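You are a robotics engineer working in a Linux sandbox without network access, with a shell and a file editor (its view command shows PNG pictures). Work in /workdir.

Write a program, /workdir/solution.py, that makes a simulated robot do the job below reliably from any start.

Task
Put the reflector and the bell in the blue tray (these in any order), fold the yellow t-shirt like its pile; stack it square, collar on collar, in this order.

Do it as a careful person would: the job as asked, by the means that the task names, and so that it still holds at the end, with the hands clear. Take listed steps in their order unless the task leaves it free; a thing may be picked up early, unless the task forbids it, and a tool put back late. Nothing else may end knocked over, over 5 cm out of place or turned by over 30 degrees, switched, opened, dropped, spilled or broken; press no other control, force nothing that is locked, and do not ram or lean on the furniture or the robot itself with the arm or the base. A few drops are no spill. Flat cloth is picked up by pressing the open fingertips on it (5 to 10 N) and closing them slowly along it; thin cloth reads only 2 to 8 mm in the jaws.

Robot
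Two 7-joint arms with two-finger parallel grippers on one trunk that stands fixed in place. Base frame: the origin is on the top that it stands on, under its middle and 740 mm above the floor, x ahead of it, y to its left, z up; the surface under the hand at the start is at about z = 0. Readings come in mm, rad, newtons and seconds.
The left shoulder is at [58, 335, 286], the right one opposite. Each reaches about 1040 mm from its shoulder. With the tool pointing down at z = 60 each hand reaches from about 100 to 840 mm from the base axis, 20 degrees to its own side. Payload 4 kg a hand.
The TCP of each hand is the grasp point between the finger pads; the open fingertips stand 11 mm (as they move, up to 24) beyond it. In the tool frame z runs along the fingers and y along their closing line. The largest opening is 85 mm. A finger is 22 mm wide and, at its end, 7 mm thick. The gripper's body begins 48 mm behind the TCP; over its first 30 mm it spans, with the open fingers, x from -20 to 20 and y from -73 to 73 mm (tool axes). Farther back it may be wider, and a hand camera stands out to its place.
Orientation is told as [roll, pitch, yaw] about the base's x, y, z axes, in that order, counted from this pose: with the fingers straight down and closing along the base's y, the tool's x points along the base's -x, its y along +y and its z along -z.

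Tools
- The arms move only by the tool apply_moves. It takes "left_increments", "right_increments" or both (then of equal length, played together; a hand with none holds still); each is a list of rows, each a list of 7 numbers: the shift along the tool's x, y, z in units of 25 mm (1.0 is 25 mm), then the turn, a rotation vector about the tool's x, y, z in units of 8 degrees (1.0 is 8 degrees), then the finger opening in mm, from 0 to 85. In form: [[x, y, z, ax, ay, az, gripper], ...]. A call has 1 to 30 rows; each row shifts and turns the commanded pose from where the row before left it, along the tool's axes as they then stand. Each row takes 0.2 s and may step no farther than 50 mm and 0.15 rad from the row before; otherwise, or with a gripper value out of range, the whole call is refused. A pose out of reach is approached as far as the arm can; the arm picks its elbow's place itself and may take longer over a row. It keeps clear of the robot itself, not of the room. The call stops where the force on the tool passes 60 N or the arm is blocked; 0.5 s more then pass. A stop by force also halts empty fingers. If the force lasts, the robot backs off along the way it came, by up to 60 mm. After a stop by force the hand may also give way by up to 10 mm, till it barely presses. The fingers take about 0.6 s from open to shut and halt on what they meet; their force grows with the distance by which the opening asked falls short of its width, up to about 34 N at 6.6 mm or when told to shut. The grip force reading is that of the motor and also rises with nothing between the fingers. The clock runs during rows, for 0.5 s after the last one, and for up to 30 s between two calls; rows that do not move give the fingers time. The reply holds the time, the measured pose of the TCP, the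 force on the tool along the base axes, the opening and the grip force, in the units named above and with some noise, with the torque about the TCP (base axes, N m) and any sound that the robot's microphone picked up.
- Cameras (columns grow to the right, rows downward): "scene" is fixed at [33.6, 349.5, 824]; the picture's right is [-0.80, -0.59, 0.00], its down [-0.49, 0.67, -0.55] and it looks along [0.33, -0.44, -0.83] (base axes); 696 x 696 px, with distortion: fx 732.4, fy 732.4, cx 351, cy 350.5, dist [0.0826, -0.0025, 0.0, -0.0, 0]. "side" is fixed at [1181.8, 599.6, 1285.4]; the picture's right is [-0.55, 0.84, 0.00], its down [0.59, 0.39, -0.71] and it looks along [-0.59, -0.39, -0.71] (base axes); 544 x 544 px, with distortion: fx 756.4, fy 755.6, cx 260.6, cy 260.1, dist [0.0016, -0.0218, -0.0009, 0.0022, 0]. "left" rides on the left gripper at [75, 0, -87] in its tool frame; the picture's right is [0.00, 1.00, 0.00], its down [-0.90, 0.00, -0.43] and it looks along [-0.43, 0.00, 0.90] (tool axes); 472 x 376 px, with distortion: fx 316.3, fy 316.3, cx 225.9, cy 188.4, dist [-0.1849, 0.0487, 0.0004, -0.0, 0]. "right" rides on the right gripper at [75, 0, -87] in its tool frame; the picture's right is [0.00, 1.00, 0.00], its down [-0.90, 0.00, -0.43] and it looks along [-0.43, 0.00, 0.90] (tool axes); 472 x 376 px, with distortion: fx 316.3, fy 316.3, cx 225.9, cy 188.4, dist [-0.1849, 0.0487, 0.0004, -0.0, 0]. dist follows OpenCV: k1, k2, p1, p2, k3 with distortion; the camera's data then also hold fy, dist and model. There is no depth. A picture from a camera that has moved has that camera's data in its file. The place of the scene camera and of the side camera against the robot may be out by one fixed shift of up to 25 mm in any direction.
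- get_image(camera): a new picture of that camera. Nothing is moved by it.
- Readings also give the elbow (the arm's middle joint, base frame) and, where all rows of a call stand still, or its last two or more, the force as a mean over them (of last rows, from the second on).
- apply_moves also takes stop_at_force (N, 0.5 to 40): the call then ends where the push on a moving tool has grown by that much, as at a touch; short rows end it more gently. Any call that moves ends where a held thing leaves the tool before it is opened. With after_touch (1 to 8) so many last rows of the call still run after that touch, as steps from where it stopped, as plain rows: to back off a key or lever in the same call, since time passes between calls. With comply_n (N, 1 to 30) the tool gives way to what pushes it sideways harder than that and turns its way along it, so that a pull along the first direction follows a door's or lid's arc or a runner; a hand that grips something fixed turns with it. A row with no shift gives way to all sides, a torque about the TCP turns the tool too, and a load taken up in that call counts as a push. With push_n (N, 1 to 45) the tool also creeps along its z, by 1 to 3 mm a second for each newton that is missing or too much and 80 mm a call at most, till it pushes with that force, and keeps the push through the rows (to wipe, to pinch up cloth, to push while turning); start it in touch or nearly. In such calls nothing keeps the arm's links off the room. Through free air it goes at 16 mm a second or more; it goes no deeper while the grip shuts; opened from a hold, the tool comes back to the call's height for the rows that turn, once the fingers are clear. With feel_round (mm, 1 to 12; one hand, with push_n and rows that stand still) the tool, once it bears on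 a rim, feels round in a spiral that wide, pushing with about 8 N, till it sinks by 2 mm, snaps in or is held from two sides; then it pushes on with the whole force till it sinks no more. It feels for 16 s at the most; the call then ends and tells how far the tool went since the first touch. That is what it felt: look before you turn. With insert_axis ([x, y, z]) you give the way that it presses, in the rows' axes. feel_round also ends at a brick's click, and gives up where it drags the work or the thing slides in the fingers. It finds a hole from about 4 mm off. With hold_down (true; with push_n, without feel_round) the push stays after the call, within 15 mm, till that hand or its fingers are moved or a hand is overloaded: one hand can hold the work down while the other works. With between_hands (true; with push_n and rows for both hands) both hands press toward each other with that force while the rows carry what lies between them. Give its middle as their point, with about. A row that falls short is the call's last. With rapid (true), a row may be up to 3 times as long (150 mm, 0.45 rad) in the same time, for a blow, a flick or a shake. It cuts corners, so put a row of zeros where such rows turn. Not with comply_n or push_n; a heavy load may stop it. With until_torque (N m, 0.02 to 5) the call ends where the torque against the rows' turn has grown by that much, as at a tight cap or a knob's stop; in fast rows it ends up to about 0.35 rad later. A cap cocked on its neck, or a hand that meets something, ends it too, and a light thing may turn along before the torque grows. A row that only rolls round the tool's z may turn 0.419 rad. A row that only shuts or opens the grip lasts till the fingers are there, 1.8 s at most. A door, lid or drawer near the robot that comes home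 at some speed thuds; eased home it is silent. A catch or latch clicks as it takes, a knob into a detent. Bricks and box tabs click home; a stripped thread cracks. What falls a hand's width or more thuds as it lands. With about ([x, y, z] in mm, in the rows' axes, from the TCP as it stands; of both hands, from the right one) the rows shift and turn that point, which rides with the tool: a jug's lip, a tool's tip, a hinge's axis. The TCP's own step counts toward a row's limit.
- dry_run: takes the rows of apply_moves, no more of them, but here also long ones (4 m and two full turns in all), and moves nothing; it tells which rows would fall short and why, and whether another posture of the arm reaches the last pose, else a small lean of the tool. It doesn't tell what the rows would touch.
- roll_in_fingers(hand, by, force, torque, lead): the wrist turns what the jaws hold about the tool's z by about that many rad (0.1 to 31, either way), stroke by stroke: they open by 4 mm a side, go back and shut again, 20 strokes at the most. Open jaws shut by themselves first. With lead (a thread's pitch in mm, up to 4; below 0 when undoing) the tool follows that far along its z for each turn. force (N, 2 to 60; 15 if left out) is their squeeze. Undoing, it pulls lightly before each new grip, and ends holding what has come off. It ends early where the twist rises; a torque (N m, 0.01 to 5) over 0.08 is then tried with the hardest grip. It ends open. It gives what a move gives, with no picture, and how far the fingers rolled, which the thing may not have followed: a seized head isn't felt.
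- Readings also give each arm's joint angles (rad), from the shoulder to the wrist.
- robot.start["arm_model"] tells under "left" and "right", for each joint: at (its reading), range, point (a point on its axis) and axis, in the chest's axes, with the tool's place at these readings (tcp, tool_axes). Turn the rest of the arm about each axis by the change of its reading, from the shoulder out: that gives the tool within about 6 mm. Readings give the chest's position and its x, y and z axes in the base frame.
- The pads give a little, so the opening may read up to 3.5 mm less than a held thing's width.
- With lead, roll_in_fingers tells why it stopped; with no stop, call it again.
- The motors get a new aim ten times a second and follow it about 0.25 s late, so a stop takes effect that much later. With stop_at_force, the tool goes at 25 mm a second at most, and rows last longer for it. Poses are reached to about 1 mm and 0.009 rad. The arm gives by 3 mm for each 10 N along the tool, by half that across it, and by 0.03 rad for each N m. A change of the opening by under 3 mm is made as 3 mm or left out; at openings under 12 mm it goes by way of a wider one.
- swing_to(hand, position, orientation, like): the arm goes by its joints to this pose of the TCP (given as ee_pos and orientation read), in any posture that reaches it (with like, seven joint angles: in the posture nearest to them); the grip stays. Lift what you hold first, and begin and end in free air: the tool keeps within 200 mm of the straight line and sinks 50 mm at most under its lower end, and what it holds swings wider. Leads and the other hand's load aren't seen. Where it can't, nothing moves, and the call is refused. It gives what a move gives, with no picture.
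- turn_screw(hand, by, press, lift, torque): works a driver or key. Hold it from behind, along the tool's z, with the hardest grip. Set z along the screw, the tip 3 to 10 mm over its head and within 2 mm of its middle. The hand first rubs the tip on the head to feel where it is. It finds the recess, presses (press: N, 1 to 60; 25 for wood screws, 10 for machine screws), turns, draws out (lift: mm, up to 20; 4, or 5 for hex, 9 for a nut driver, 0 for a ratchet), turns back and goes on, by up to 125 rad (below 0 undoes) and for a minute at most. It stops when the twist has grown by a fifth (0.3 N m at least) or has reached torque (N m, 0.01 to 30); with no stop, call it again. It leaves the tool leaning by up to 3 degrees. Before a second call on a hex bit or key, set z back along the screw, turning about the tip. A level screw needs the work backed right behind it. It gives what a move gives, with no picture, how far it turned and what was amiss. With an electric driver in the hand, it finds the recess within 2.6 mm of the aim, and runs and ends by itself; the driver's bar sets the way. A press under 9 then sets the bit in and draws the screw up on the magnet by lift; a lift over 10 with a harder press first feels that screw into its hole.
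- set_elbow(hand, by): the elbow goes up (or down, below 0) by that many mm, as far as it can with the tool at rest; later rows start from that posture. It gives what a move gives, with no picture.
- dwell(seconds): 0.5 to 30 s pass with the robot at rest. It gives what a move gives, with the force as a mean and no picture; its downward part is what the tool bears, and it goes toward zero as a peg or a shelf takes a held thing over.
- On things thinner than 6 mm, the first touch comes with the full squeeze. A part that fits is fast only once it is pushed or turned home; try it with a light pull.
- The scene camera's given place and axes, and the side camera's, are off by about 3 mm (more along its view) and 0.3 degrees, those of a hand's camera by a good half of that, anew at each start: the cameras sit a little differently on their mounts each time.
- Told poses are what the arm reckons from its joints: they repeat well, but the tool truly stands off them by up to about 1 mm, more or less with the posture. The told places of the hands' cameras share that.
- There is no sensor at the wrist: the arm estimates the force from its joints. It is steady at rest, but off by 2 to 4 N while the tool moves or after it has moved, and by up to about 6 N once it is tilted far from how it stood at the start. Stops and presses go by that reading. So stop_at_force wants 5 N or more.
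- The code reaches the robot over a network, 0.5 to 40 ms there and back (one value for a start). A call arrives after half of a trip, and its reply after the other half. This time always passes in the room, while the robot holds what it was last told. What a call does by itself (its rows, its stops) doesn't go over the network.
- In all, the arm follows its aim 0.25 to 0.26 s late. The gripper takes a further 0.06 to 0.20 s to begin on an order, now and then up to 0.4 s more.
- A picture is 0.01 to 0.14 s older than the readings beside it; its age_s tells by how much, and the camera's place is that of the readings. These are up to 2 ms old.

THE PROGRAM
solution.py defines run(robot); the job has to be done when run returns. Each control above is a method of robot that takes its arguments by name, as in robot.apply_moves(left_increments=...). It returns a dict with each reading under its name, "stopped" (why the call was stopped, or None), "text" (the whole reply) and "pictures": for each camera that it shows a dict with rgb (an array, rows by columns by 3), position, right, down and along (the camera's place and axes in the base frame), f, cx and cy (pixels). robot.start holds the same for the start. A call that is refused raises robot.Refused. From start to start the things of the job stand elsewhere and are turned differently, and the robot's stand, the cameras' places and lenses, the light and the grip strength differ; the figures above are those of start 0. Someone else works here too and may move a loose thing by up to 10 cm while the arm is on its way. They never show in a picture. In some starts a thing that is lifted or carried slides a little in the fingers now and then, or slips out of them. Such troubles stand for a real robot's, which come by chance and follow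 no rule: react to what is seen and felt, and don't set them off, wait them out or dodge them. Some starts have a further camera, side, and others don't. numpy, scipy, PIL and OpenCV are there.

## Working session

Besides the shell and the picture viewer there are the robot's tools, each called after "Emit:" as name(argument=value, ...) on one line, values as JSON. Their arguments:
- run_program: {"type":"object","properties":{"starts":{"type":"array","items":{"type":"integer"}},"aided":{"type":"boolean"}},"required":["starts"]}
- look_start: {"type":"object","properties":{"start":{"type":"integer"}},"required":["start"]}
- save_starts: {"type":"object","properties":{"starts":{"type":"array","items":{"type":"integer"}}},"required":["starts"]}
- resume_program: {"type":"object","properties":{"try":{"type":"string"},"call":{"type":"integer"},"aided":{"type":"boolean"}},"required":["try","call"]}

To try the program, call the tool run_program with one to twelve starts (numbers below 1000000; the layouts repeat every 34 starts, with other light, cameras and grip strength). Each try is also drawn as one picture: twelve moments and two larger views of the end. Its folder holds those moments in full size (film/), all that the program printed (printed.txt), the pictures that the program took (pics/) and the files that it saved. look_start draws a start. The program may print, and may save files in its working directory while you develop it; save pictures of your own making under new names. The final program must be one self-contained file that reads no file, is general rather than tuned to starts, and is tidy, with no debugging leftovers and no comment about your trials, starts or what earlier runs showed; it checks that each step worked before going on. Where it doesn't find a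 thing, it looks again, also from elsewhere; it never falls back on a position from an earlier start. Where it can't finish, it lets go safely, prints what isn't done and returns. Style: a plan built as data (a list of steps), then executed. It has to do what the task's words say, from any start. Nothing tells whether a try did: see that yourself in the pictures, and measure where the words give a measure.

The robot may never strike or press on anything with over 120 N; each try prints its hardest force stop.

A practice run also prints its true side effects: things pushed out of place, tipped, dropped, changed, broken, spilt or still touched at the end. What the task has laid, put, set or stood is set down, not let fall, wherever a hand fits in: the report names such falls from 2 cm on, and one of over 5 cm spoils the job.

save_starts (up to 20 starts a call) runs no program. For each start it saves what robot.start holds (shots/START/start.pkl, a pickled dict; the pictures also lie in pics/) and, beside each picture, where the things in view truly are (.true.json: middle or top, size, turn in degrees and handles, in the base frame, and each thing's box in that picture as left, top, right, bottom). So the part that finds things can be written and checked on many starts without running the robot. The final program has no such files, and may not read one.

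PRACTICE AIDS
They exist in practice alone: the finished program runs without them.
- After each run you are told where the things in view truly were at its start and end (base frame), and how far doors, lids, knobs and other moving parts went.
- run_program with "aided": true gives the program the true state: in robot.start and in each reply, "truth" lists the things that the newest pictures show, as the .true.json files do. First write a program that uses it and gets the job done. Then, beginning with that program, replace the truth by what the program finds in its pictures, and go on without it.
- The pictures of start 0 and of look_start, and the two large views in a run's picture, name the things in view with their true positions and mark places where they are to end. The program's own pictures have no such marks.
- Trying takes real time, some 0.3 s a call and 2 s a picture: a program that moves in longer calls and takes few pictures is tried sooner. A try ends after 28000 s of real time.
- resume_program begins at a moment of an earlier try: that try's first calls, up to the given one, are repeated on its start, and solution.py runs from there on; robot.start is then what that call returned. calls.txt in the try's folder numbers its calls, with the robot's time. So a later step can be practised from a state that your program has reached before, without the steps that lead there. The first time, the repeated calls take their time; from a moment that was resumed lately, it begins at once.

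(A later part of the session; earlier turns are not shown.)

```bash
cd /workdir; cat src/g_cloth.py src/h_fold.py src/i_steps.py
```

```text
# ---------------------------------------------------------------- seeing the shirt

# A spread shirt, measured from the middle of its hem as (toward the collar, aside).
SHIRT_LENGTH, BODY_HALF, ARMPIT, CUFF = 432.0, 158.0, 250.0, (332.0, 228.0)
SPREAD_HALF = [(0, 0), (0, BODY_HALF), (ARMPIT, BODY_HALF), (265, 195), CUFF, (398, 140), (SHIRT_LENGTH, 52), (424, 0)]


@dataclass
class Corner:
    place: np.ndarray
    inward: np.ndarray
    angle: float

    def inside(self, depth):
        return self.place + depth * self.inward


def grown(box, margin):
    return Box(box.middle, box.angle, box.length + 2 * margin, box.width + 2 * margin, box.height)


def cover(box, view, sheet, z):
    """The cells of the plane at height z in which a picture shows a box."""
    corners = box.corners() - view.position[:2]
    levels = [view.position[:2] + corners * (view.position[2] - z) / (view.position[2] - h) for h in (0, box.height)]
    cells = (np.concatenate(levels) - sheet.low) / sheet.cell
    return cv2.fillConvexPoly(np.zeros(sheet.shape, np.uint8), cv2.convexHull(cells[:, ::-1].astype(np.int32)), 1) > 0


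class Cloth:
    """The largest yellow cloth in the pictures, as it lies at height z; the pile is left out."""

    def __init__(self, views, middle, z, pile=None):
        self.sheet = sheet = Sheet.around(middle, 420, 2.0)
        self.colours = colours = Colours(*Mosaic(views).top(sheet, z))
        yellow = smoothed(colours.yellow, 1.0)
        for view in views if pile else []:
            yellow &= ~cover(grown(pile, 5), view, sheet, z)
        parts = blobs(ndimage.binary_opening(yellow, iterations=2), sheet, 12000)
        if not parts:
            raise Setback("the shirt is not in sight")
        self.mask = parts[0]
        self.area = self.mask.sum() * sheet.cell ** 2
        self.box = enclosing_box(sheet.xy[self.mask], 110.0)
        self.distances = signed_distance(self.mask, sheet)
        line = max(cv2.findContours(self.mask.astype(np.uint8), cv2.RETR_EXTERNAL, cv2.CHAIN_APPROX_NONE)[0], key=len)
        self.edge = evenly(sheet.place(np.concatenate([line, line[:1]])[:, 0, ::-1]), 3.0)
        self.hidden = 3.0 * (sheet.read(cv2.erode(colours.seen.astype(np.uint8), np.ones((5, 5))), self.edge) < 1).sum()
        self.printed = print_mask(colours, self.mask, sheet)

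    def distance(self, xy):
        return self.sheet.read(self.distances, xy, 100.0)

    def corners(self):
        """The places where the outline turns outward sharply."""
        edge = ndimage.gaussian_filter1d(self.edge, 0.8, axis=0, mode="wrap")
        back, ahead = (unit(np.roll(edge, steps, 0) - edge) for steps in (11, -11))
        inward = unit(back + ahead)
        angle = np.where(self.distance(edge + 8 * inward) < 0, np.arccos(np.clip((back * ahead).sum(1), -1, 1)), np.pi)
        sharpest = (angle < np.radians(135)) & (angle == ndimage.minimum_filter1d(angle, 13, mode="wrap"))
        return [Corner(self.edge[k], inward[k], angle[k]) for k in np.flatnonzero(sharpest)]

    def far_corners(self):
        """Pairs of corners, the sharpest and farthest apart first."""
        return sorted(itertools.combinations(self.corners(), 2), key=lambda pair: (
            40 * (pair[0].angle + pair[1].angle) - np.linalg.norm(pair[0].place - pair[1].place)))

    def hem(self):
        """The two corners of a straight edge as long as the hem, with sides that run off it squarely."""
        fits = []
        for first, second in itertools.combinations(self.corners(), 2):
            width = np.linalg.norm(first.place - second.place)
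            if not 1.55 * BODY_HALF < width < 2.18 * BODY_HALF:
                continue
            inward = across(unit(first.place - second.place))
            inward *= np.sign(inward @ (first.inward + second.inward))
            edge = np.abs(self.distance(np.linspace(first.place, second.place, 20))).mean()
            sides = np.abs(self.distance([corner.place + depth * inward for corner in (first, second)
                                          for depth in (30, 60, 90, 120)])).mean()
            fits.append((edge + 0.6 * sides + abs(width - 2 * BODY_HALF) / 10, first, second))
        misfit, *corners = min(fits, key=lambda fit: fit[0], default=(np.inf,))
        return corners if misfit < 20 else None

    def spread_frame(self, guess):
        """Where the outline of a spread shirt lies on the cloth (the hem's middle, the collar's way), or None."""
        body = evenly(np.array([(ARMPIT - 30, -BODY_HALF), (0, -BODY_HALF), (0, BODY_HALF), (ARMPIT - 30, BODY_HALF)]), 10)
        place, misfit = fit_outline(self.sheet, self.mask, body, [*guess.middle, guess.angle])
        frame = Box(place[:2], place[2], 0, 0)
        shoulders = frame.point(np.array([370, 370, 395]), np.array([-95, 95, 0]))
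        fits = np.percentile(np.abs(misfit), 85) < 12 and self.distance(shoulders).max() < 0
        return frame if fits else None

    def start(self, frame, half_width):
        """How far along a frame's axis the cloth begins."""
        local = frame.local(self.edge)
        along = local[np.abs(local[:, 1]) < half_width, 0]
        if not (along < 100).any():
            raise Setback("the shirt does not lie where it was laid")
        return np.median(along[along < 100])

    def extent(self, frame, low, high):
        """The offsets of the edges to the right and to the left of a frame's axis, between two distances along it."""
        local = frame.local(self.edge)
        aside = local[(local[:, 0] > low) & (local[:, 0] < high), 1]
        if not (aside < 0).any() or not (aside > 0).any():
            raise Setback("the shirt does not lie where it was laid")
        return np.array([np.median(aside[aside < 0]), np.median(aside[aside > 0])])
# ---------------------------------------------------------------- planning the shirt's moves

PACKET_LENGTH, PACKET_HALF = 226.0, 91.0
HEM_INSET, HEM_SPAN, HEM_DROP = 10.0, 298.0, 405.0
CUFF_SPAN, CUFF_DROP = 410.0, 320.0
PINCH_HEIGHT, PINCH_OPENING = 1.0, 36.0


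def lay_way(end, axis, length, laid):
    """The way that lays hanging cloth out along an axis, moving against it and dragging the cloth a little."""
    taut = min(laid - 60, 0.75 * length)
    steps = [(laid + 35, length + 10), (laid - 0.4 * taut, length - 0.4 * taut), (laid - taut, length - taut + 5), (0, 10)]
    return np.array([at_height(end + along * axis, z) for along, z in steps])


def hang_tracks(pinches, spans, way, axis):
    """Both hands lift their pinches (left, right) and follow the way side by side, so far apart."""
    middle, line = np.mean(pinches, 0), pinches[0] - pinches[1]
    turn = wrap(bearing(across(axis)) - bearing(line))
    middles = np.concatenate([[at_height(middle, PINCH_HEIGHT), at_height(middle, 90),
                               at_height(0.7 * middle + 0.3 * way[0, :2], way[0, 2] + 25)], way])
    turns = turn * np.array([0, 0, 0.6] + [1] * len(way))
    spans = np.array([np.linalg.norm(line), min(spans[0], np.linalg.norm(line) + 30), spans[0], *spans])
    offsets = np.column_stack([heading(bearing(line) + turns) * spans[:, None] / 2, 0 * spans])
    level = [True] + [False] * (len(middles) - 1)
    return {hand: Track(middles + SIDE[hand] * offsets, level, bearing(across(line)), 20, turns) for hand in HANDS}


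def arc_track(start, end, heights, insist=10):
    """A pinch that is carried over in an arc, as when turning a page."""
    angles = np.linspace(0, np.pi, 5)
    xy = start + np.outer(1 - np.cos(angles), end - start) / 2
    z = np.linspace(*heights, 5) + 0.375 * np.linalg.norm(end - start) * np.sin(angles)
    return Track(np.column_stack([xy, z]), [True] + [False] * 4, bearing(end - start), insist)


def either_way(tracks):
    """The ways to share one or two tracks out to the hands."""
    return [dict(zip(hands, tracks)) for hands in (HANDS, HANDS[::-1])]


def easiest(options, boxes):
    return min((orient(tracks, boxes) for tracks in options), key=lambda result: result[1])


def side_tracks(frame, side, hem, sleeve, line=PACKET_HALF):
    """The arcs that fold one side over a line, by pinches (along, aside) at the hem and on the sleeve.

    A pinch gathers half its opening, the fold's roll takes up cloth at the hem, and a sleeve has some slack.
    """
    return [arc_track(frame.point(along, side * aside),
                      frame.point(along, side * (2 * line - aside + PINCH_OPENING / 2 + give)), (PINCH_HEIGHT, 12))
            for (along, aside), give in ((hem, 12), (sleeve, -10))]


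def half_tracks(frame, half_width=PACKET_HALF):
    """The arcs that bring the hem of the narrow strip up to the shoulders."""
    end = 2 * (SHIRT_LENGTH - PACKET_LENGTH) - 58
    return [arc_track(frame.point(20, aside), frame.point(end, aside), (PINCH_HEIGHT, 22), 20)
            for aside in (half_width - 25, 25 - half_width)]


def stack_track(packet, pile, height):
    """From the packet's fold end up, and over to the pile, where it is drawn out with its front on top."""
    grip = packet.point(20)
    lifts = [at_height(grip, height + 4), at_height(packet.point(50), height + 110),
             at_height(packet.point(150), height + 250)]
    end = 26 - PACKET_LENGTH / 2
    lay = [at_height(pile.point(end + before), pile.height + z)
           for before, z in ((245, 235), (245, 175), (170, 150), (95, 115), (35, 65), (0, 14))]
    turn = wrap(pile.angle + np.pi - packet.angle)
    leans = [(0, 0)] * len(lifts) + [0.75 * heading(pile.angle)] * (len(lay) - 1) + [0.5 * heading(pile.angle)]
    return Track(np.array(lifts + lay), [True] + [False] * 8, packet.angle, 200, [0] * 3 + [turn] * len(lay),
                 np.array(leans))


def room(scene, xy):
    """The distance from places on the table to the nearest thing or part of the robot."""
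    feet = np.array([(0, 0), SHOULDER["left"][:2], SHOULDER["right"][:2]])
    return np.min([box.distance(xy) for box in scene.arms.boxes]
                  + [np.linalg.norm(xy - foot, axis=-1) - 55 for foot in feet], 0)


def awkward(xy, hands=HANDS):
    """A rough measure of how far the hands have to lean to get to places on the table."""
    reach = [np.linalg.norm(xy - SHOULDER[hand][:2], axis=-1) for hand in hands]
    return np.min([(over(280 - r) / 85) ** 2 + (over(r - 660) / 85) ** 2 for r in reach], 0)


def frames_to_try(scene, rough_cost, count):
    """The frames (middle, angle) that a rough cost finds best, no two of them alike."""
    grid = np.array(list(itertools.product(np.arange(90, 700, 12), np.arange(-700, 701, 14),
                                           np.radians(np.arange(-45, 46, 5)))))
    grid = grid[(scene.table.distance(grid) < -20) & (room(scene, grid[:, :2]) > 15)]

    def at(points):
        return grid[:, None, :2] + turned(np.array(points, float)[None], grid[:, 2:])

    cost, found = rough_cost(at) + (grid[:, 2] / 0.4) ** 2, []
    left = cost.copy()
    for _ in range(count):
        best = left.argmin()
        found.append((cost[best], Box(grid[best, :2], grid[best, 2], 0, 0)))
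        left[np.linalg.norm((grid - grid[best]) * [1.5, 1, 200], axis=1) < 45] = np.inf
    return found


def choose_frame(scene):
    """Where to spread the shirt for folding: the middle of its hem and the direction of its collar."""
    body = [(SHIRT_LENGTH, 0), *itertools.product(np.linspace(0, 370, 9), np.linspace(-BODY_HALF, BODY_HALF, 7))]
    hem, cuffs = mirrored([(0, BODY_HALF)]), mirrored([CUFF])

    def rough_cost(at):
        cost = (over(22 - room(scene, at(body))) / 8).max(1) ** 2
        cost += (over(45 - room(scene, at(hem))) / 15).sum(1) + (over(30 - room(scene, at(cuffs))) / 18).sum(1)
        cost += ((over(scene.table.distance(at(hem)) + 30) / 6) ** 2).sum(1)
        cost += ((over(scene.table.distance(at(cuffs)) + 25) / 14) ** 2).sum(1)
        cost += (over(scene.table.distance(at(body))).max(1) / 45) ** 2
        cost += sum(awkward(at([(0, SIDE[hand] * BODY_HALF), (SHIRT_LENGTH, SIDE[hand] * BODY_HALF)]), [hand]).sum(1)
                    for hand in HANDS)
        return cost

    def full_cost(frame):
        axis = heading(frame.angle)
        way = lay_way(frame.point(HEM_INSET + 10), axis, HEM_DROP, HEM_DROP)[[0, 2, 3]]
        lay = {hand: Track(way + at_height(SIDE[hand] * HEM_SPAN / 2 * across(axis), 0), [False] * 3) for hand in HANDS}
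        moves = [[lay], either_way(half_tracks(frame))]
        moves += [either_way(side_tracks(frame, side, (22, BODY_HALF - 10), np.subtract(CUFF, 12))) for side in (1, -1)]
        return sum(easiest(options, scene.arms.boxes)[1] for options in moves) / 3

    return min(frames_to_try(scene, rough_cost, 5), key=lambda found: found[0] + full_cost(found[1]))[1]


def opening_tracks(scene, pinches):
    """Lift two far corners, draw them apart, and lay the shirt out with its lower edge away from the robot."""
    frame = scene.frame
    far = next(along for along in range(370, 0, -10) if along < 240
               or scene.table.distance(frame.point(along, np.array([BODY_HALF, -BODY_HALF]))).max() < -45)
    near = max(far - CUFF_DROP, 70)
    last = next(span for span in np.arange(CUFF_SPAN, 0, -20) if span < 280
                or room(scene, frame.point(near, np.array([span, -span]) / 2)).min() > 35)
    way = lay_way(frame.point(near), heading(frame.angle), CUFF_DROP, far - near)
    return hang_tracks(pinches, [CUFF_SPAN] * 3 + [last], way, heading(frame.angle))


def spreading_tracks(scene, pinches):
    axis = heading(scene.frame.angle)
    way = lay_way(scene.frame.point(HEM_INSET + 10), axis, HEM_DROP, HEM_DROP)
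    return hang_tracks(pinches, [HEM_SPAN] * len(way), way, axis)
# ---------------------------------------------------------------- handling the shirt

def backed_off(pose, distance):
    return pose - np.concatenate([distance * tool_axes(pose)[:, 2], np.zeros(3)])


def pinch(arms, poses, opening):
    """Press the open fingertips on the cloth and close them slowly along it."""
    arms.pose = arms.measured()
    arms.add({hand: raised(pose, 14) for hand, pose in poses.items()})
    arms.add(poses, rows=2)
    for width in [opening, *np.arange(opening - 7, 3, -7), 0, 0]:
        arms.add({hand: raised(arms.pose[hand], 0.12) for hand in poses}, dict.fromkeys(poses, float(width)), rows=2)
    arms.play()
    return holds_cloth(arms, poses)


def holds_cloth(arms, hands):
    return all(0.8 < arms.width(hand) < 22 for hand in hands)


def carry_cloth(scene, options, opening=PINCH_OPENING, step=ROW_SHIFT):
    """Pinch the cloth, carry it along the easiest of the tracks, and let go of it at their end."""
    arms = scene.arms
    paths, cost = easiest(options, arms.boxes)
    if cost > TOO_TIGHT:
        raise Setback("the shirt is out of reach")
    takes = {hand: resting_on(path[0]) for hand, path in paths.items()}
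    resting = {OTHER[hand]: arms.aside(OTHER[hand], paths[hand]) for hand in paths if len(paths) == 1}
    arms.travel({**resting, **{hand: raised(pose, 70) for hand, pose in takes.items()}}, dict.fromkeys(paths, opening))
    arms.play()
    if not pinch(arms, takes, opening):
        raise Setback("the pinch took no cloth")
    arms.follow({hand: path[1:] for hand, path in paths.items()}, step)
    arms.play()
    if not holds_cloth(arms, paths):
        raise Setback("the cloth slipped out")
    arms.add({hand: backed_off(arms.pose[hand], 1) for hand in paths}, dict.fromkeys(paths, 34.0), rows=4)
    arms.add({hand: backed_off(arms.pose[hand], 40) for hand in paths}, step=20)
    arms.add({hand: raised(arms.pose[hand], 50) for hand in paths})
    arms.play()


def see_shirt(scene, z=4.0):
    """Look at the shirt where it is expected, and from elsewhere until all of its outline has been seen."""
    views, problem = [], Setback("the shirt is not in sight")
    for _ in range(4):
        if scene.shirt is None:
            survey(scene)
            continue
        outline = grown(scene.shirt, 25).corners()
        points = evenly(np.concatenate([outline, outline[:1]]), 90)
        points = scene.shirt.middle + 0.9 * (points - scene.shirt.middle)
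        views.append(look_at(scene.arms, np.column_stack([points, 0 * points[:, 0]]), nearest=400, avoid=views))
        try:
            cloth = Cloth(views, scene.shirt.middle, z, scene.things["pile"])
        except Setback as setback:
            scene.shirt, problem = None, setback
            continue
        scene.shirt = cloth.box
        if cloth.hidden < 10 or len(views) > 2:
            return cloth
    raise problem


def expect(scene, frame, low, high, half_width):
    scene.shirt = Box(frame.point((low + high) / 2), frame.angle, high - low, 2 * half_width, 110.0)


def spread_shirt(scene):
    """Lay the shirt out flat, front down: first by two far corners, to free the hem, then by the hem."""
    scene.frame = choose_frame(scene)
    for _ in range(5):
        cloth = see_shirt(scene)
        frame = cloth.spread_frame(scene.frame)
        if frame and not cloth.printed.sum() * cloth.sheet.cell ** 2 > 400:
            scene.frame, scene.cloth = frame, cloth
            return
        hem = cloth.hem()
        if hem:
            pinches = sorted((corner.inside(1.4 * HEM_INSET) for corner in hem), key=lambda xy: -scene.frame.local(xy)[1])
            carry_cloth(scene, [spreading_tracks(scene, pinches)])
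            expect(scene, scene.frame, 0, SHIRT_LENGTH, CUFF[1])
        else:
            pinches = sorted((corner.inside(14) for corner in cloth.far_corners()[0]), key=lambda xy: -xy[1])
            carry_cloth(scene, [opening_tracks(scene, pinches)])
            expect(scene, scene.frame, 40, 390, CUFF[1])
    raise Setback("the shirt does not lie flat")


def sleeve_pinch(scene, cloth, side):
    """The place (along, aside) nearest to the sleeve's outer tip that the fingers can get at."""
    frame = scene.frame
    places = cloth.sheet.xy[cloth.distances < -9]
    local = frame.local(places) * [1, side]
    free = (scene.table.distance(places) < -16) & (room(scene, places) > 38) & (local[:, 0] > 270) & (local[:, 1] > 115)
    if not free.any():
        raise Setback("the sleeve cannot be reached")
    return local[free][(local[free] @ [0.7, 1.0]).argmax()]


def fold_side(scene, side):
    """Fold one side of the shirt, with its sleeve, over onto the back."""
    frame, cloth = scene.frame, scene.cloth
    edge = side * cloth.extent(frame, 20, 60)[(side + 1) // 2]
    tracks = side_tracks(frame, side, (cloth.start(frame, 120) + 24, edge - 10), sleeve_pinch(scene, cloth, side))
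    carry_cloth(scene, either_way(tracks), step=35)
    scene.cloth = see_shirt(scene, 7.0)


def fold_half(scene):
    """Bring the hem up to the shoulders."""
    frame, cloth = scene.frame, scene.cloth
    low, high = cloth.extent(frame, 25, 90), cloth.extent(frame, 300, 380)
    ends = frame.point(np.array([cloth.start(frame, 60), 340]), np.array([low.mean(), high.mean()]))
    scene.frame = frame = Box(ends[0], bearing(ends[1] - ends[0]), 0, 0)
    carry_cloth(scene, either_way(half_tracks(frame, np.ptp(low) / 2)), 45.0)
    expect(scene, frame, SHIRT_LENGTH - PACKET_LENGTH - 20, SHIRT_LENGTH + 20, PACKET_HALF + 20)
    scene.frame = Box(frame.point(SHIRT_LENGTH - PACKET_LENGTH), frame.angle, 0, 0)
    scene.cloth = see_shirt(scene, 14.0)


def stack(scene):
    """Turn the packet over onto the pile, collar on collar."""
    frame, cloth = scene.frame, scene.cloth
    low, high = cloth.extent(frame, 30, 80), cloth.extent(frame, 120, 170)
    ends = frame.point(np.array([cloth.start(frame, 50), 145]), np.array([low.mean(), high.mean()]))
    packet = Box(ends[0], frame.angle, 0, 0)
    pile = scene.locate("pile")
    carry_cloth(scene, either_way([stack_track(packet, pile, 0.0)]), 56.0, step=35)
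    look_at(scene.arms, disc(pile.middle, 170), nearest=400)
```

```bash
cd /workdir; cat dev/hooks.py dev/x4.py dev/build.sh dev/lib.py dev/num.py dev/stages.py dev/mock.py; ls runs | tail -30; ls view | head -50
```

```text
# ---- experiment
import os, time, pickle
START=int(os.getcwd().split('start')[-1]); VAR=START//34
LOG=open('log.txt','w')
def log(*a): print(*a,file=LOG,flush=True)
_call=Arms.call
def call(self,control,**k):
    t0=time.time(); _call(self,control,**k); r=self.reading
    dev=[np.round(np.linalg.norm(posture(h,pose_from_reading(h,r))[2][14]-r[h+'_elbow'])) for h in HANDS]
    log(control,'t %.1f real %.0f'%(r['time'],time.time()-t0),r['stopped'],[(h[0],r[h+'_ee_pos'],r[h+'_ft_force'],r[h+'_gripper_width']) for h in HANDS],'elb',*dev)
Arms.call=call
TRUTH={}
class Rob:
    def __init__(s,r): s.r=r; s.start=r.start; s.Refused=r.Refused; s.n=0; s.note(r.start)
    def note(s,x):
        for t in x.get('truth',[]):
            if not (t['name'].startswith('folded') and t['centre'][2]<20): TRUTH[t['name']]=t
    def __getattr__(s,n):
        def f(**k):
            x=getattr(s.r,n)(**k); s.note(x); s.n+=1; return x
        return f
def mark(arms,tag):
    log('MARK',tag,arms.robot.n,TRUTH.get('yellow t-shirt'))
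_snap=snap; VIEWS=[]
def snap(arms,hand,*a,**k):
    v=_snap(arms,hand,*a,**k); VIEWS.append(v)
    pickle.dump(dict(v.__dict__,hand=hand,truth=dict(TRUTH)),open('v%03d.pkl'%len(VIEWS),'wb')); log('VIEW',len(VIEWS),hand); return v
_see=see_shirt
def see_shirt(scene,*a,**k):
    c=_see(scene,*a,**k); log('SEE',len(VIEWS),scene.arms.robot.n,round(c.area),c.hidden,scene.frame,TRUTH.get('yellow t-shirt')); return c
_easiest=easiest; QUIET=[1]
_carry=carry_cloth
def carry_cloth(scene,options,*a,**k):
    p,c=_easiest(options,scene.arms.boxes)
    log('CARRY',scene.arms.robot.n,round(c,1),{h:np.round(np.r_[q[0,:3],np.degrees(q[0,3:]),q[-1,:3],np.degrees(q[-1,3:])]).tolist() for h,q in p.items()})
    pickle.dump({k:v for k,v in scene.__dict__.items() if k in('table','fixed','things','shirt','frame','seen')} and {k:(v.__dict__ if isinstance(v,Box) else v) for k,v in dict(table=scene.table,shirt=scene.shirt,frame=scene.frame,fixed=[b.__dict__ for b in scene.fixed],things={n:b.__dict__ for n,b in scene.things.items()}).items()},open('state%03d.pkl'%scene.arms.robot.n,'wb'))
    return _carry(scene,options,*a,**k)
_pinch=pinch
def pinch(arms,poses,*a,**k):
    r=_pinch(arms,poses,*a,**k); print([arms.width(h) for h in poses],end=' '); return r
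def run(robot):
    robot=Rob(robot); scene=Scene(robot)
    survey(scene)
    for name in ('reflector','bell'):
        for k in range(4):
            try: put_in_tray(scene,name); break
            except Setback as e:
                print('SETBACK',e); let_go(scene.arms)
    try:
        spread_shirt(scene); fold_side(scene,1); fold_side(scene,-1); fold_half(scene); stack(scene)
        log('END',len(VIEWS),TRUTH)
    except Setback as e:
        print('SETBACK',e); let_go(scene.arms)
        if scene.shirt: look_at(scene.arms,disc(scene.shirt.middle,250),nearest=400)
#!/bin/bash
# usage: build.sh extra.py [src files glob]
cd /workdir; out=solution.py; : > $out
for f in ${SRC:-src/*.py} "$@"; do cat $f >> $out; printf '\n\n' >> $out; done
python3 - <<'P'
s=open('/workdir/solution.py').read().rstrip()+'\n'; open('/workdir/solution.py','w').write(s); compile(s,'solution.py','exec'); print(len(s.splitlines()),'lines')
P
import sys, glob, pickle, types, numpy as np, cv2
sys.path.insert(0,'/workdir/dev')
from mont import mont
S=types.ModuleType('sol'); sys.modules['sol']=S
for f in sorted(glob.glob('/workdir/src/*.py')): exec(compile(open(f).read(),f,'exec'),S.__dict__)
def views(run,s):
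    out=[]
    for f in sorted(glob.glob(f'/workdir/runs/{run}_start{s}/v*.pkl')):
        v=S.View.__new__(S.View); v.__dict__.update(pickle.load(open(f,'rb'))); out.append(v)
    return out
def show(ims,cols,w,h=None): mont([np.ascontiguousarray(i[...,::-1]) for i in ims],'/workdir/view/m.jpg',cols,w,h)
def px(sheet,xy): 
    c=(np.asarray(xy)[...,:2]-sheet.low)/sheet.cell; return np.round(c[...,::-1]).astype(np.int32)
def poly(im,sheet,xy,col=(0,255,0),closed=True,th=1): cv2.polylines(im,[px(sheet,xy)],closed,col,th)
def dot(im,sheet,xy,col=(255,0,0),r=3): cv2.circle(im,tuple(map(int,px(sheet,xy))),r,col,-1)
def text(im,t,at=(5,20),s=.6): cv2.putText(im,str(t),at,0,s,(0,255,0),2 if s>.5 else 1)
def geo(L):
    g=pickle.load(open('/workdir/dev/geo.pkl','rb'))[L]
    sc=types.SimpleNamespace(table=S.Box(**g['table']),fixed=[S.Box(**b) for b in g['fixed']],things={k:S.Box(**g[k]) for k in ('tray','pile')},cuffs=g['cuffs'],heap=g['heap'])
    sc.arms=types.SimpleNamespace(boxes=sc.fixed+list(sc.things.values())); return sc
def draw(sc,L=''):
    sh=S.Sheet((-200,-900),(1000,900),5.); im=np.zeros(sh.shape+(3,),np.uint8)
    cv2.fillPoly(im,[px(sh,sc.table.corners())],(110,75,50))
    for b in sc.fixed: poly(im,sh,b.corners(),(255,255,255))
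    cv2.fillPoly(im,[px(sh,sc.things['tray'].corners())],(0,60,200)); cv2.fillPoly(im,[px(sh,sc.things['pile'].corners())],(200,170,0))
    dot(im,sh,sc.things['pile'].point(100),(0,0,0))
    for c in ((0,0),(60,330),(60,-330)): dot(im,sh,c,(200,200,200),10)
    poly(im,sh,sc.cuffs,(255,0,255),False); text(im,L); return im,sh
from lib import *
import re,ast,os
def sees(run,s):
    out=[]
    for l in open(f'/workdir/runs/{run}_start{s}/log.txt'):
        if l.startswith('SEE'):
            m=re.match(r'SEE (\d+) (\d+) (\d+) (\S+) (Box\(.*?height=[\d.]+\)) (\{.*)',l)
            out.append((int(m[1])-1,eval(m[5],{'Box':S.Box,'array':np.array,'np':np}),ast.literal_eval(m[6])))
    return out
def carries(run,s):
    return [ast.literal_eval(l.split(None,3)[3]) for l in open(f'/workdir/runs/{run}_start{s}/log.txt') if l.startswith('CARRY')]
# usage: stages.py RUN starts...  rectified picture of every SEE, and the last view
from lib import *
import os,ast,re
run=sys.argv[1]; W=int(os.environ.get('W',280)); N=int(os.environ.get('N',7)); ims=[]
for s in sys.argv[2:]:
    V=views(run,s); L=[l.split() for l in open(f'/workdir/runs/{run}_start{s}/log.txt') if l.startswith('SEE')]
    idx=[int(l[1])-1 for l in L][1:]+[len(V)-1]; row=[]
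    for k in idx[:N]:
        v=V[k]; T=v.truth['yellow t-shirt']; c=np.array(T['centre'][:2]); z=T['centre'][2]
        R=290 if T['lies_open']>.4 or z<8 else 170
        sh=S.Sheet.around(c,R,2*R/W); im=v.top(sh,z if z<30 else 60)[0].copy(); text(im,f'{s} v{k}',s=.5); row.append(im)
    ims+=row+[np.zeros((W,W,3),np.uint8)]*(N-len(row))
show(ims,N,W,W)
import sys, os, pickle, json, glob, copy, numpy as np, importlib.util, time
from scipy.spatial.transform import Rotation as Rot
D=np.diag([-1.,1,-1])
def load_solution(path='/workdir/solution.py'):
    sp=importlib.util.spec_from_file_location('sol',path); m=importlib.util.module_from_spec(sp); sys.modules['sol']=m; sp.loader.exec_module(m); return m
class Mock:
    class Refused(Exception): pass
    def __init__(s,start,S):
        s.S=S; s.start=pickle.load(open(f'/workdir/shots/{start%34}/start.pkl','rb'))
        s.truth=sum((json.load(open(f))['things'] for f in glob.glob(f'/workdir/shots/{start%34}/pics/*.true.json')),[])
        if not any(t['name'].startswith('folded') for t in s.truth): s.truth.append(dict(name='folded yellow t-shirt',centre=[300,450,31],size=[189,229,21],yaw=90))
        s.start['truth']=s.truth; s.r=dict(s.start); s.rows=0
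    def setp(s,h,p,R,rough):
        s.r[h+'_ee_pos']=list(np.round(p,1)); s.r[h+'_orientation']=list(Rot.from_matrix(R@D).as_euler('xyz'))
        s.r[h+'_joint angles']=list(rough)
        pose=s.S.pose_from_reading(h,s.r); j,_,b=s.S.posture(h,pose); s.r[h+'_joint angles']=list(j); s.r[h+'_elbow']=b[14]
    def swing_to(s,hand,position,orientation,like):
        s.r=dict(s.r); s.setp(hand,position,Rot.from_euler('xyz',orientation).as_matrix()@D,like); return s.r
    def apply_moves(s,**k):
        s.r=dict(s.r)
        for h in ('left','right'):
            rows=k.get(h+'_increments')
            if rows is None: continue
            assert 1<=len(rows)<=30; n=len(rows)
            p=np.array(s.r[h+'_ee_pos']); R=Rot.from_euler('xyz',s.r[h+'_orientation']).as_matrix()@D
            for r in rows:
                assert np.linalg.norm(r[:3])*25<=50 and np.radians(np.linalg.norm(r[3:6])*8)<=.15 and 0<=r[6]<=85,r
                p=p+R@np.array(r[:3])*25; R=R@Rot.from_rotvec(np.radians(np.array(r[3:6])*8)).as_matrix()
                s.setp(h,p,R,s.r[h+'_joint angles'])
            s.r[h+'_gripper_width']=max(r[6],3.0)
        s.r['time']+=n*.2+.5; s.r['text']=''; s.r['stopped']=None
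        return s.r
    def get_image(s,camera):
        return dict(pictures=s.start['pictures'],truth=s.truth)
if __name__=='__main__':
    os.makedirs('/tmp/m_start'+sys.argv[1],exist_ok=True); os.chdir('/tmp/m_start'+sys.argv[1])
    S=load_solution(); t=time.time(); S.run(Mock(int(sys.argv[1]),S)); print('cpu',time.time()-t)
010_start53
010_start55
010_start56
010_start57
010_start58
010_start60
011_start35
011_start44
011_start45
011_start50
011_start58
011_start61
011_start62
011_start63
011_start64
011_start65
011_start66
011_start67
012_start101
012_start118
012_start68
012_start70
012_start71
012_start74
012_start75
012_start79
012_start81
012_start85
012_start88
012_start92
m.jpg
scene0.jpg
scene1.jpg
scene2.jpg
side0.jpg
side1.jpg
side2.jpg
```

```bash
cd /workdir; N=7 W=270 python3 dev/stages.py 012 71 79 92 75 101 118 85; cat dev/x1.py | head -150; ls runs/012_start71 runs/012_start71/film
```

```text
# ---- experiment
import os, time, pickle
START=int(os.getcwd().split('start')[-1]); VAR=START//34
LOG=open('log.txt','w')
def log(*a): print(*a,file=LOG,flush=True)
_call=Arms.call
def call(self,control,**k):
    t0=time.time(); _call(self,control,**k); r=self.reading
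    dev=[np.round(np.linalg.norm(posture(h,pose_from_reading(h,r))[2][14]-r[h+'_elbow'])) for h in HANDS]
    log(control,'t %.1f real %.0f'%(r['time'],time.time()-t0),r['stopped'],[(h[0],r[h+'_ee_pos'],r[h+'_ft_force'],r[h+'_gripper_width']) for h in HANDS],'elb',*dev)
Arms.call=call
TRUTH={}
class Rob:
    def __init__(s,r): s.r=r; s.start=r.start; s.Refused=r.Refused; s.n=0; s.note(r.start)
    def note(s,x):
        for t in x.get('truth',[]):
            if not (t['name'].startswith('folded') and t['centre'][2]<20): TRUTH[t['name']]=t
    def __getattr__(s,n):
        def f(**k):
            x=getattr(s.r,n)(**k); s.note(x); s.n+=1; return x
        return f
def mark(arms,tag):
    log('MARK',tag,arms.robot.n,TRUTH.get('yellow t-shirt'))
def P(xy,z): return at_height(xy,z)
def up(p,dz): return p+np.array([0,0,dz,0,0,0])
def pinch(arms,poses,opening=36,push=None):
    g={}; poses={h:up(p,7*np.sin(np.linalg.norm(p[4:]))) for h,p in poses.items()}
    if len(poses)==1:
        (h,p),=poses.items(); g={OTHER[h]:arms.aside(OTHER[h],arms.coming[h])}
    arms.travel({**g,**{h:up(p,70) for h,p in poses.items()}},{h:opening for h in poses})
    arms.play(); arms.pose=arms.measured()
    arms.add({h:up(p,12) for h,p in poses.items()}); arms.add(poses,rows=2)
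    if push:
        arms.play()
        arms.add(grips={h:opening for h in poses},rows=5)
    else: arms.add(grips={h:opening for h in poses})
    for o in list(np.arange(opening-7,3,-7))+[0,0]: arms.add(grips={h:float(o) for h in poses})
    arms.play(**({'push_n':push} if push else {}))
    log('widths',[arms.width(h) for h in poses])
def carry(arms,options,tag,opening=36,push=None,step=ROW_SHIFT,mid=None,release=30,back=None):
    res=[orient(t,arms.boxes) for t in options]
    poses,cost=min(res,key=lambda r:r[1]); log(tag,'cost',[round(r[1],1) for r in res],{h:np.round(np.degrees(p[0,3:])).tolist() for h,p in poses.items()})
    arms.coming=poses
    pinch(arms,{h:p[0] for h,p in poses.items()},opening,push)
    w0=[arms.width(h) for h in poses]
    if mid:
        arms.follow({h:p[1:mid+1] for h,p in poses.items()},step); arms.play()
        arms.robot.get_image(camera='side'); mark(arms,tag+'_mid')
        arms.follow({h:p[mid+1:] for h,p in poses.items()},step)
    else: arms.follow({h:p[1:] for h,p in poses.items()},step)
    arms.add(grips={h:release for h in poses},rows=2)
    arms.add({h:up(p[-1],25)+(0 if back is None else np.r_[back,0,0,0,0]) for h,p in poses.items()},rows=2)
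    arms.add({h:up(arms.pose[h],60) for h in poses})
    arms.play()
    print(tag,'%.0f'%cost,w0,end='; ')
def lay_tracks(pl,pr,span,length,end,d,drag,closing,insist,lean_end=0.0):
    """d: direction of the laying move"""
    w=-across(d) if across(d)[1]<0 else across(d)
    w=w if w@(pl-pr)>0 else -w
    m0=(pl+pr)/2; w0=unit(pl-pr); s0=np.linalg.norm(pl-pr)
    touch=end-d*(length+drag)
    top=length+35
    mids=[m0,m0,m0*.7+touch*.3,touch,touch+d*(drag+.3*length),touch+d*(drag+.75*length),end]
    zs=[1.5,90,top,length+10,.7*length,.25*length+5,10]
    a=wrap(bearing(w)-bearing(w0))
    turns=np.array([0,0,.6,1,1,1,1])*a
    spans=[s0,min(span,s0+30),span,span,span,span,span]
    out={}
    for h,sg in (('left',1),('right',-1)):
        pts=[P(m+sg*heading(bearing(w0)+t)*s/2,z) for m,z,t,s in zip(mids,zs,turns,spans)]
        out[h]=Track(np.array(pts),[1,0,0,0,0,0,1],closing[h],insist,turns)
    return out
def arc(a,b,z0,z1,k=.75):
    r=np.linalg.norm(b-a)/2
    return np.array([P(a+(b-a)*(1-np.cos(t))/2,z0+(z1-z0)*t/np.pi+k*r*np.sin(t)) for t in np.linspace(0,np.pi,5)])
def own():
    T=TRUTH['yellow t-shirt']; return [np.array(p[:2]) for p in T['own_corners']],np.array(T['neck'][:2]),np.array(T['centre'][:2])
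def see(arms,c,r,tag):
    look_at(arms,disc(c,r)); mark(arms,tag)
def run(robot):
    try: run1(Rob(robot))
    except Setback as e: print('SETBACK',e)
def run1(robot):
    arms=Arms(robot)
    for h in ('right','left'): arms.swing(h,from_polar(h,[SIDE[h]*.0,400,330,0,0,0]))
    for az in (45,-25):
        arms.travel({h:from_polar(h,[SIDE[h]*np.radians(az),420,440,0,np.radians(25),0]) for h in HANDS}); arms.add(); arms.play()
        for h in HANDS: snap(arms,h)
    t=TRUTH['blue tray']; tray=Box(np.array(t['centre'][:2]),np.radians(t['yaw']+90),170,130,35)
    t=TRUTH['folded yellow t-shirt']; log(t)
    arms.boxes=[tray]
    for name,slot in (('reflector',40),('bell',-40)):
        t=TRUTH[name]; look_at(arms,disc(t['centre'],70),hands=['right']); t=TRUTH[name]
        c=np.array(t['centre'][:2]); yaw=np.radians(t['yaw']); turn=wrap(tray.angle-yaw,np.pi)
        goal=tray.point(slot)
        poses,cost=orient({'right':Track(np.array([P(c,3),P(c,80),P(goal,80),P(goal,7)]),[1,1,1,1],yaw+np.pi/2,300,[0,0,turn,turn])},[])
        p=poses['right']; p[:,4:]=p[0,4:]*0
        arms.travel({'right':p[1],'left':arms.aside('left',p)},{'right':75}); arms.add({'right':p[0]},step=30); arms.add(grips={'right':0}); arms.play()
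        w=arms.width('right')
        arms.follow({'right':p[1:3]}); arms.add({'right':up(p[3],12)}); arms.play()
        arms.add({'right':up(p[3],-4)}); arms.play(stop_at_force=6)
        arms.add(grips={'right':w+14},rows=2); arms.add({'right':p[2]}); arms.play()
        print(name,w,end='; ')
    pile=TRUTH['folded yellow t-shirt']
    pc=np.array(pile['centre'][:2]); 
    yc=((tray.middle[1]+100)+(pc[1]-140))/2
    o,neck,c=own(); see(arms,c,150,'heap'); o,neck,c=own()
    A,B=o[2],o[3]; u=unit(A-B); A=A+u*4; B=B-u*14
    cl=bearing(u)+np.pi/2
    carry(arms,[lay_tracks(A,B,410,330,np.array([200,yc]),np.array([-1.,0]),30,{'left':cl,'right':cl},20)],'cuffs',mid=3,release=40)
    see(arms,[370,yc],240,'up'); o,neck,c=own()
    H=sorted(o[:2],key=lambda p:-p[1]); v=unit(H[0]-H[1]); cl=bearing(v)+np.pi/2
    drag=[10,60,35][VAR%3]
    carry(arms,[lay_tracks(H[0],H[1],305,420,np.array([165,yc]),np.array([-1.,0]),drag,{'left':cl,'right':cl},20)],'hem',mid=3,release=40)
    see(arms,[365,yc],265,'flat')
    o,neck,c=own()
    hm=(o[0]+o[1])/2; ax=unit(neck-hm); lat=across(ax)
    loc=lambda p:np.round([(p-hm)@ax,(p-hm)@lat])
    log('local',[loc(p) for p in o],loc(neck))
    for sg in (1,-1):
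        o,_,_=own()
        hem=max(o[:2],key=lambda p:sg*p@lat); cuff=max(o[2:],key=lambda p:sg*p@lat)
        mirror=lambda p:p-2*lat*((p-hm)@lat-sg*90)
        tr=[Track(arc(p,mirror(p),1.5,12),[1,0,0,0,1],bearing(lat),10) for p in (hem,cuff)]
        carry(arms,[dict(zip(hs,tr)) for hs in (HANDS,HANDS[::-1])],'side%d'%sg,step=35)
        see(arms,hm+ax*200,240,'side%d'%sg)
    L=(neck-hm)@ax
    foldat=L+25-229
    tr=lambda s:Track(arc(hm+lat*s,hm+lat*s+ax*(2*foldat-12),4,22),[1,0,0,0,1],bearing(ax),10)
    if VAR%2==0: carry(arms,[{h:tr(0)} for h in HANDS],'half',opening=45,push=7)
    else: carry(arms,[{'left':tr(70),'right':tr(-70)}],'half',opening=45,push=7)
    see(arms,hm+ax*(foldat+115),170,'half')
    T=TRUTH['yellow t-shirt']
    near=min((np.array(p[:2])-hm)@ax for p in T['corners'])
    g=hm+ax*(near+22)
    pile=TRUTH['folded yellow t-shirt']; pc=np.array(pile['centre'][:2])
    d=unit(pc-np.array(pile['neck'][:2])) if 'neck' in pile else None
    if d is None:
        d=heading(np.radians(pile['yaw'])+(np.pi/2 if pile['size'][1]>pile['size'][0] else 0)); d=d*np.sign(d[0])
    end=pc+d*(114-22); R=207; foot=end-d*R
    turn=wrap(bearing(d)-bearing(ax))
    pts=[P(g,12),P(g+ax*30,110),P(g+ax*150,R+30),P(foot,R+42+30),P(foot+d*10,R+42-3)]+[P(foot+d*R*np.sin(a),48+R*np.cos(a)*.92) for a in np.radians([30,60,90])]
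    carry(arms,[{h:Track(np.array(pts),[1,0,0,0,0,0,0,1],bearing(ax),30,np.array([0,0,0,1,1,1,1,1])*turn)} for h in HANDS],'stack',opening=50,push=7,mid=3,step=35)
    see(arms,pc,170,'end')
runs/012_start71:
calls.txt
film
film.png
log.txt
pics
printed.txt
solution.py
state046.pkl
state052.pkl
state062.pkl
state073.pkl
state083.pkl
state091.pkl
v001.pkl
v002.pkl
v003.pkl
v004.pkl
v005.pkl
v006.pkl
v007.pkl
v008.pkl
v009.pkl
v010.pkl
v011.pkl
v012.pkl
v013.pkl
v014.pkl
v015.pkl
v016.pkl
v017.pkl
v018.pkl
v019.pkl
v020.pkl
v021.pkl
v022.pkl
v023.pkl
v024.pkl
v025.pkl
v026.pkl
v027.pkl
v028.pkl
v029.pkl
v030.pkl

runs/012_start71/film:
00_0s.png
01_21s.png
02_34s.png
03_55s.png
04_67s.png
05_99s.png
06_116s.png
07_153s.png
08_181s.png
09_212s.png
10_245s.png
11_279s.png
```

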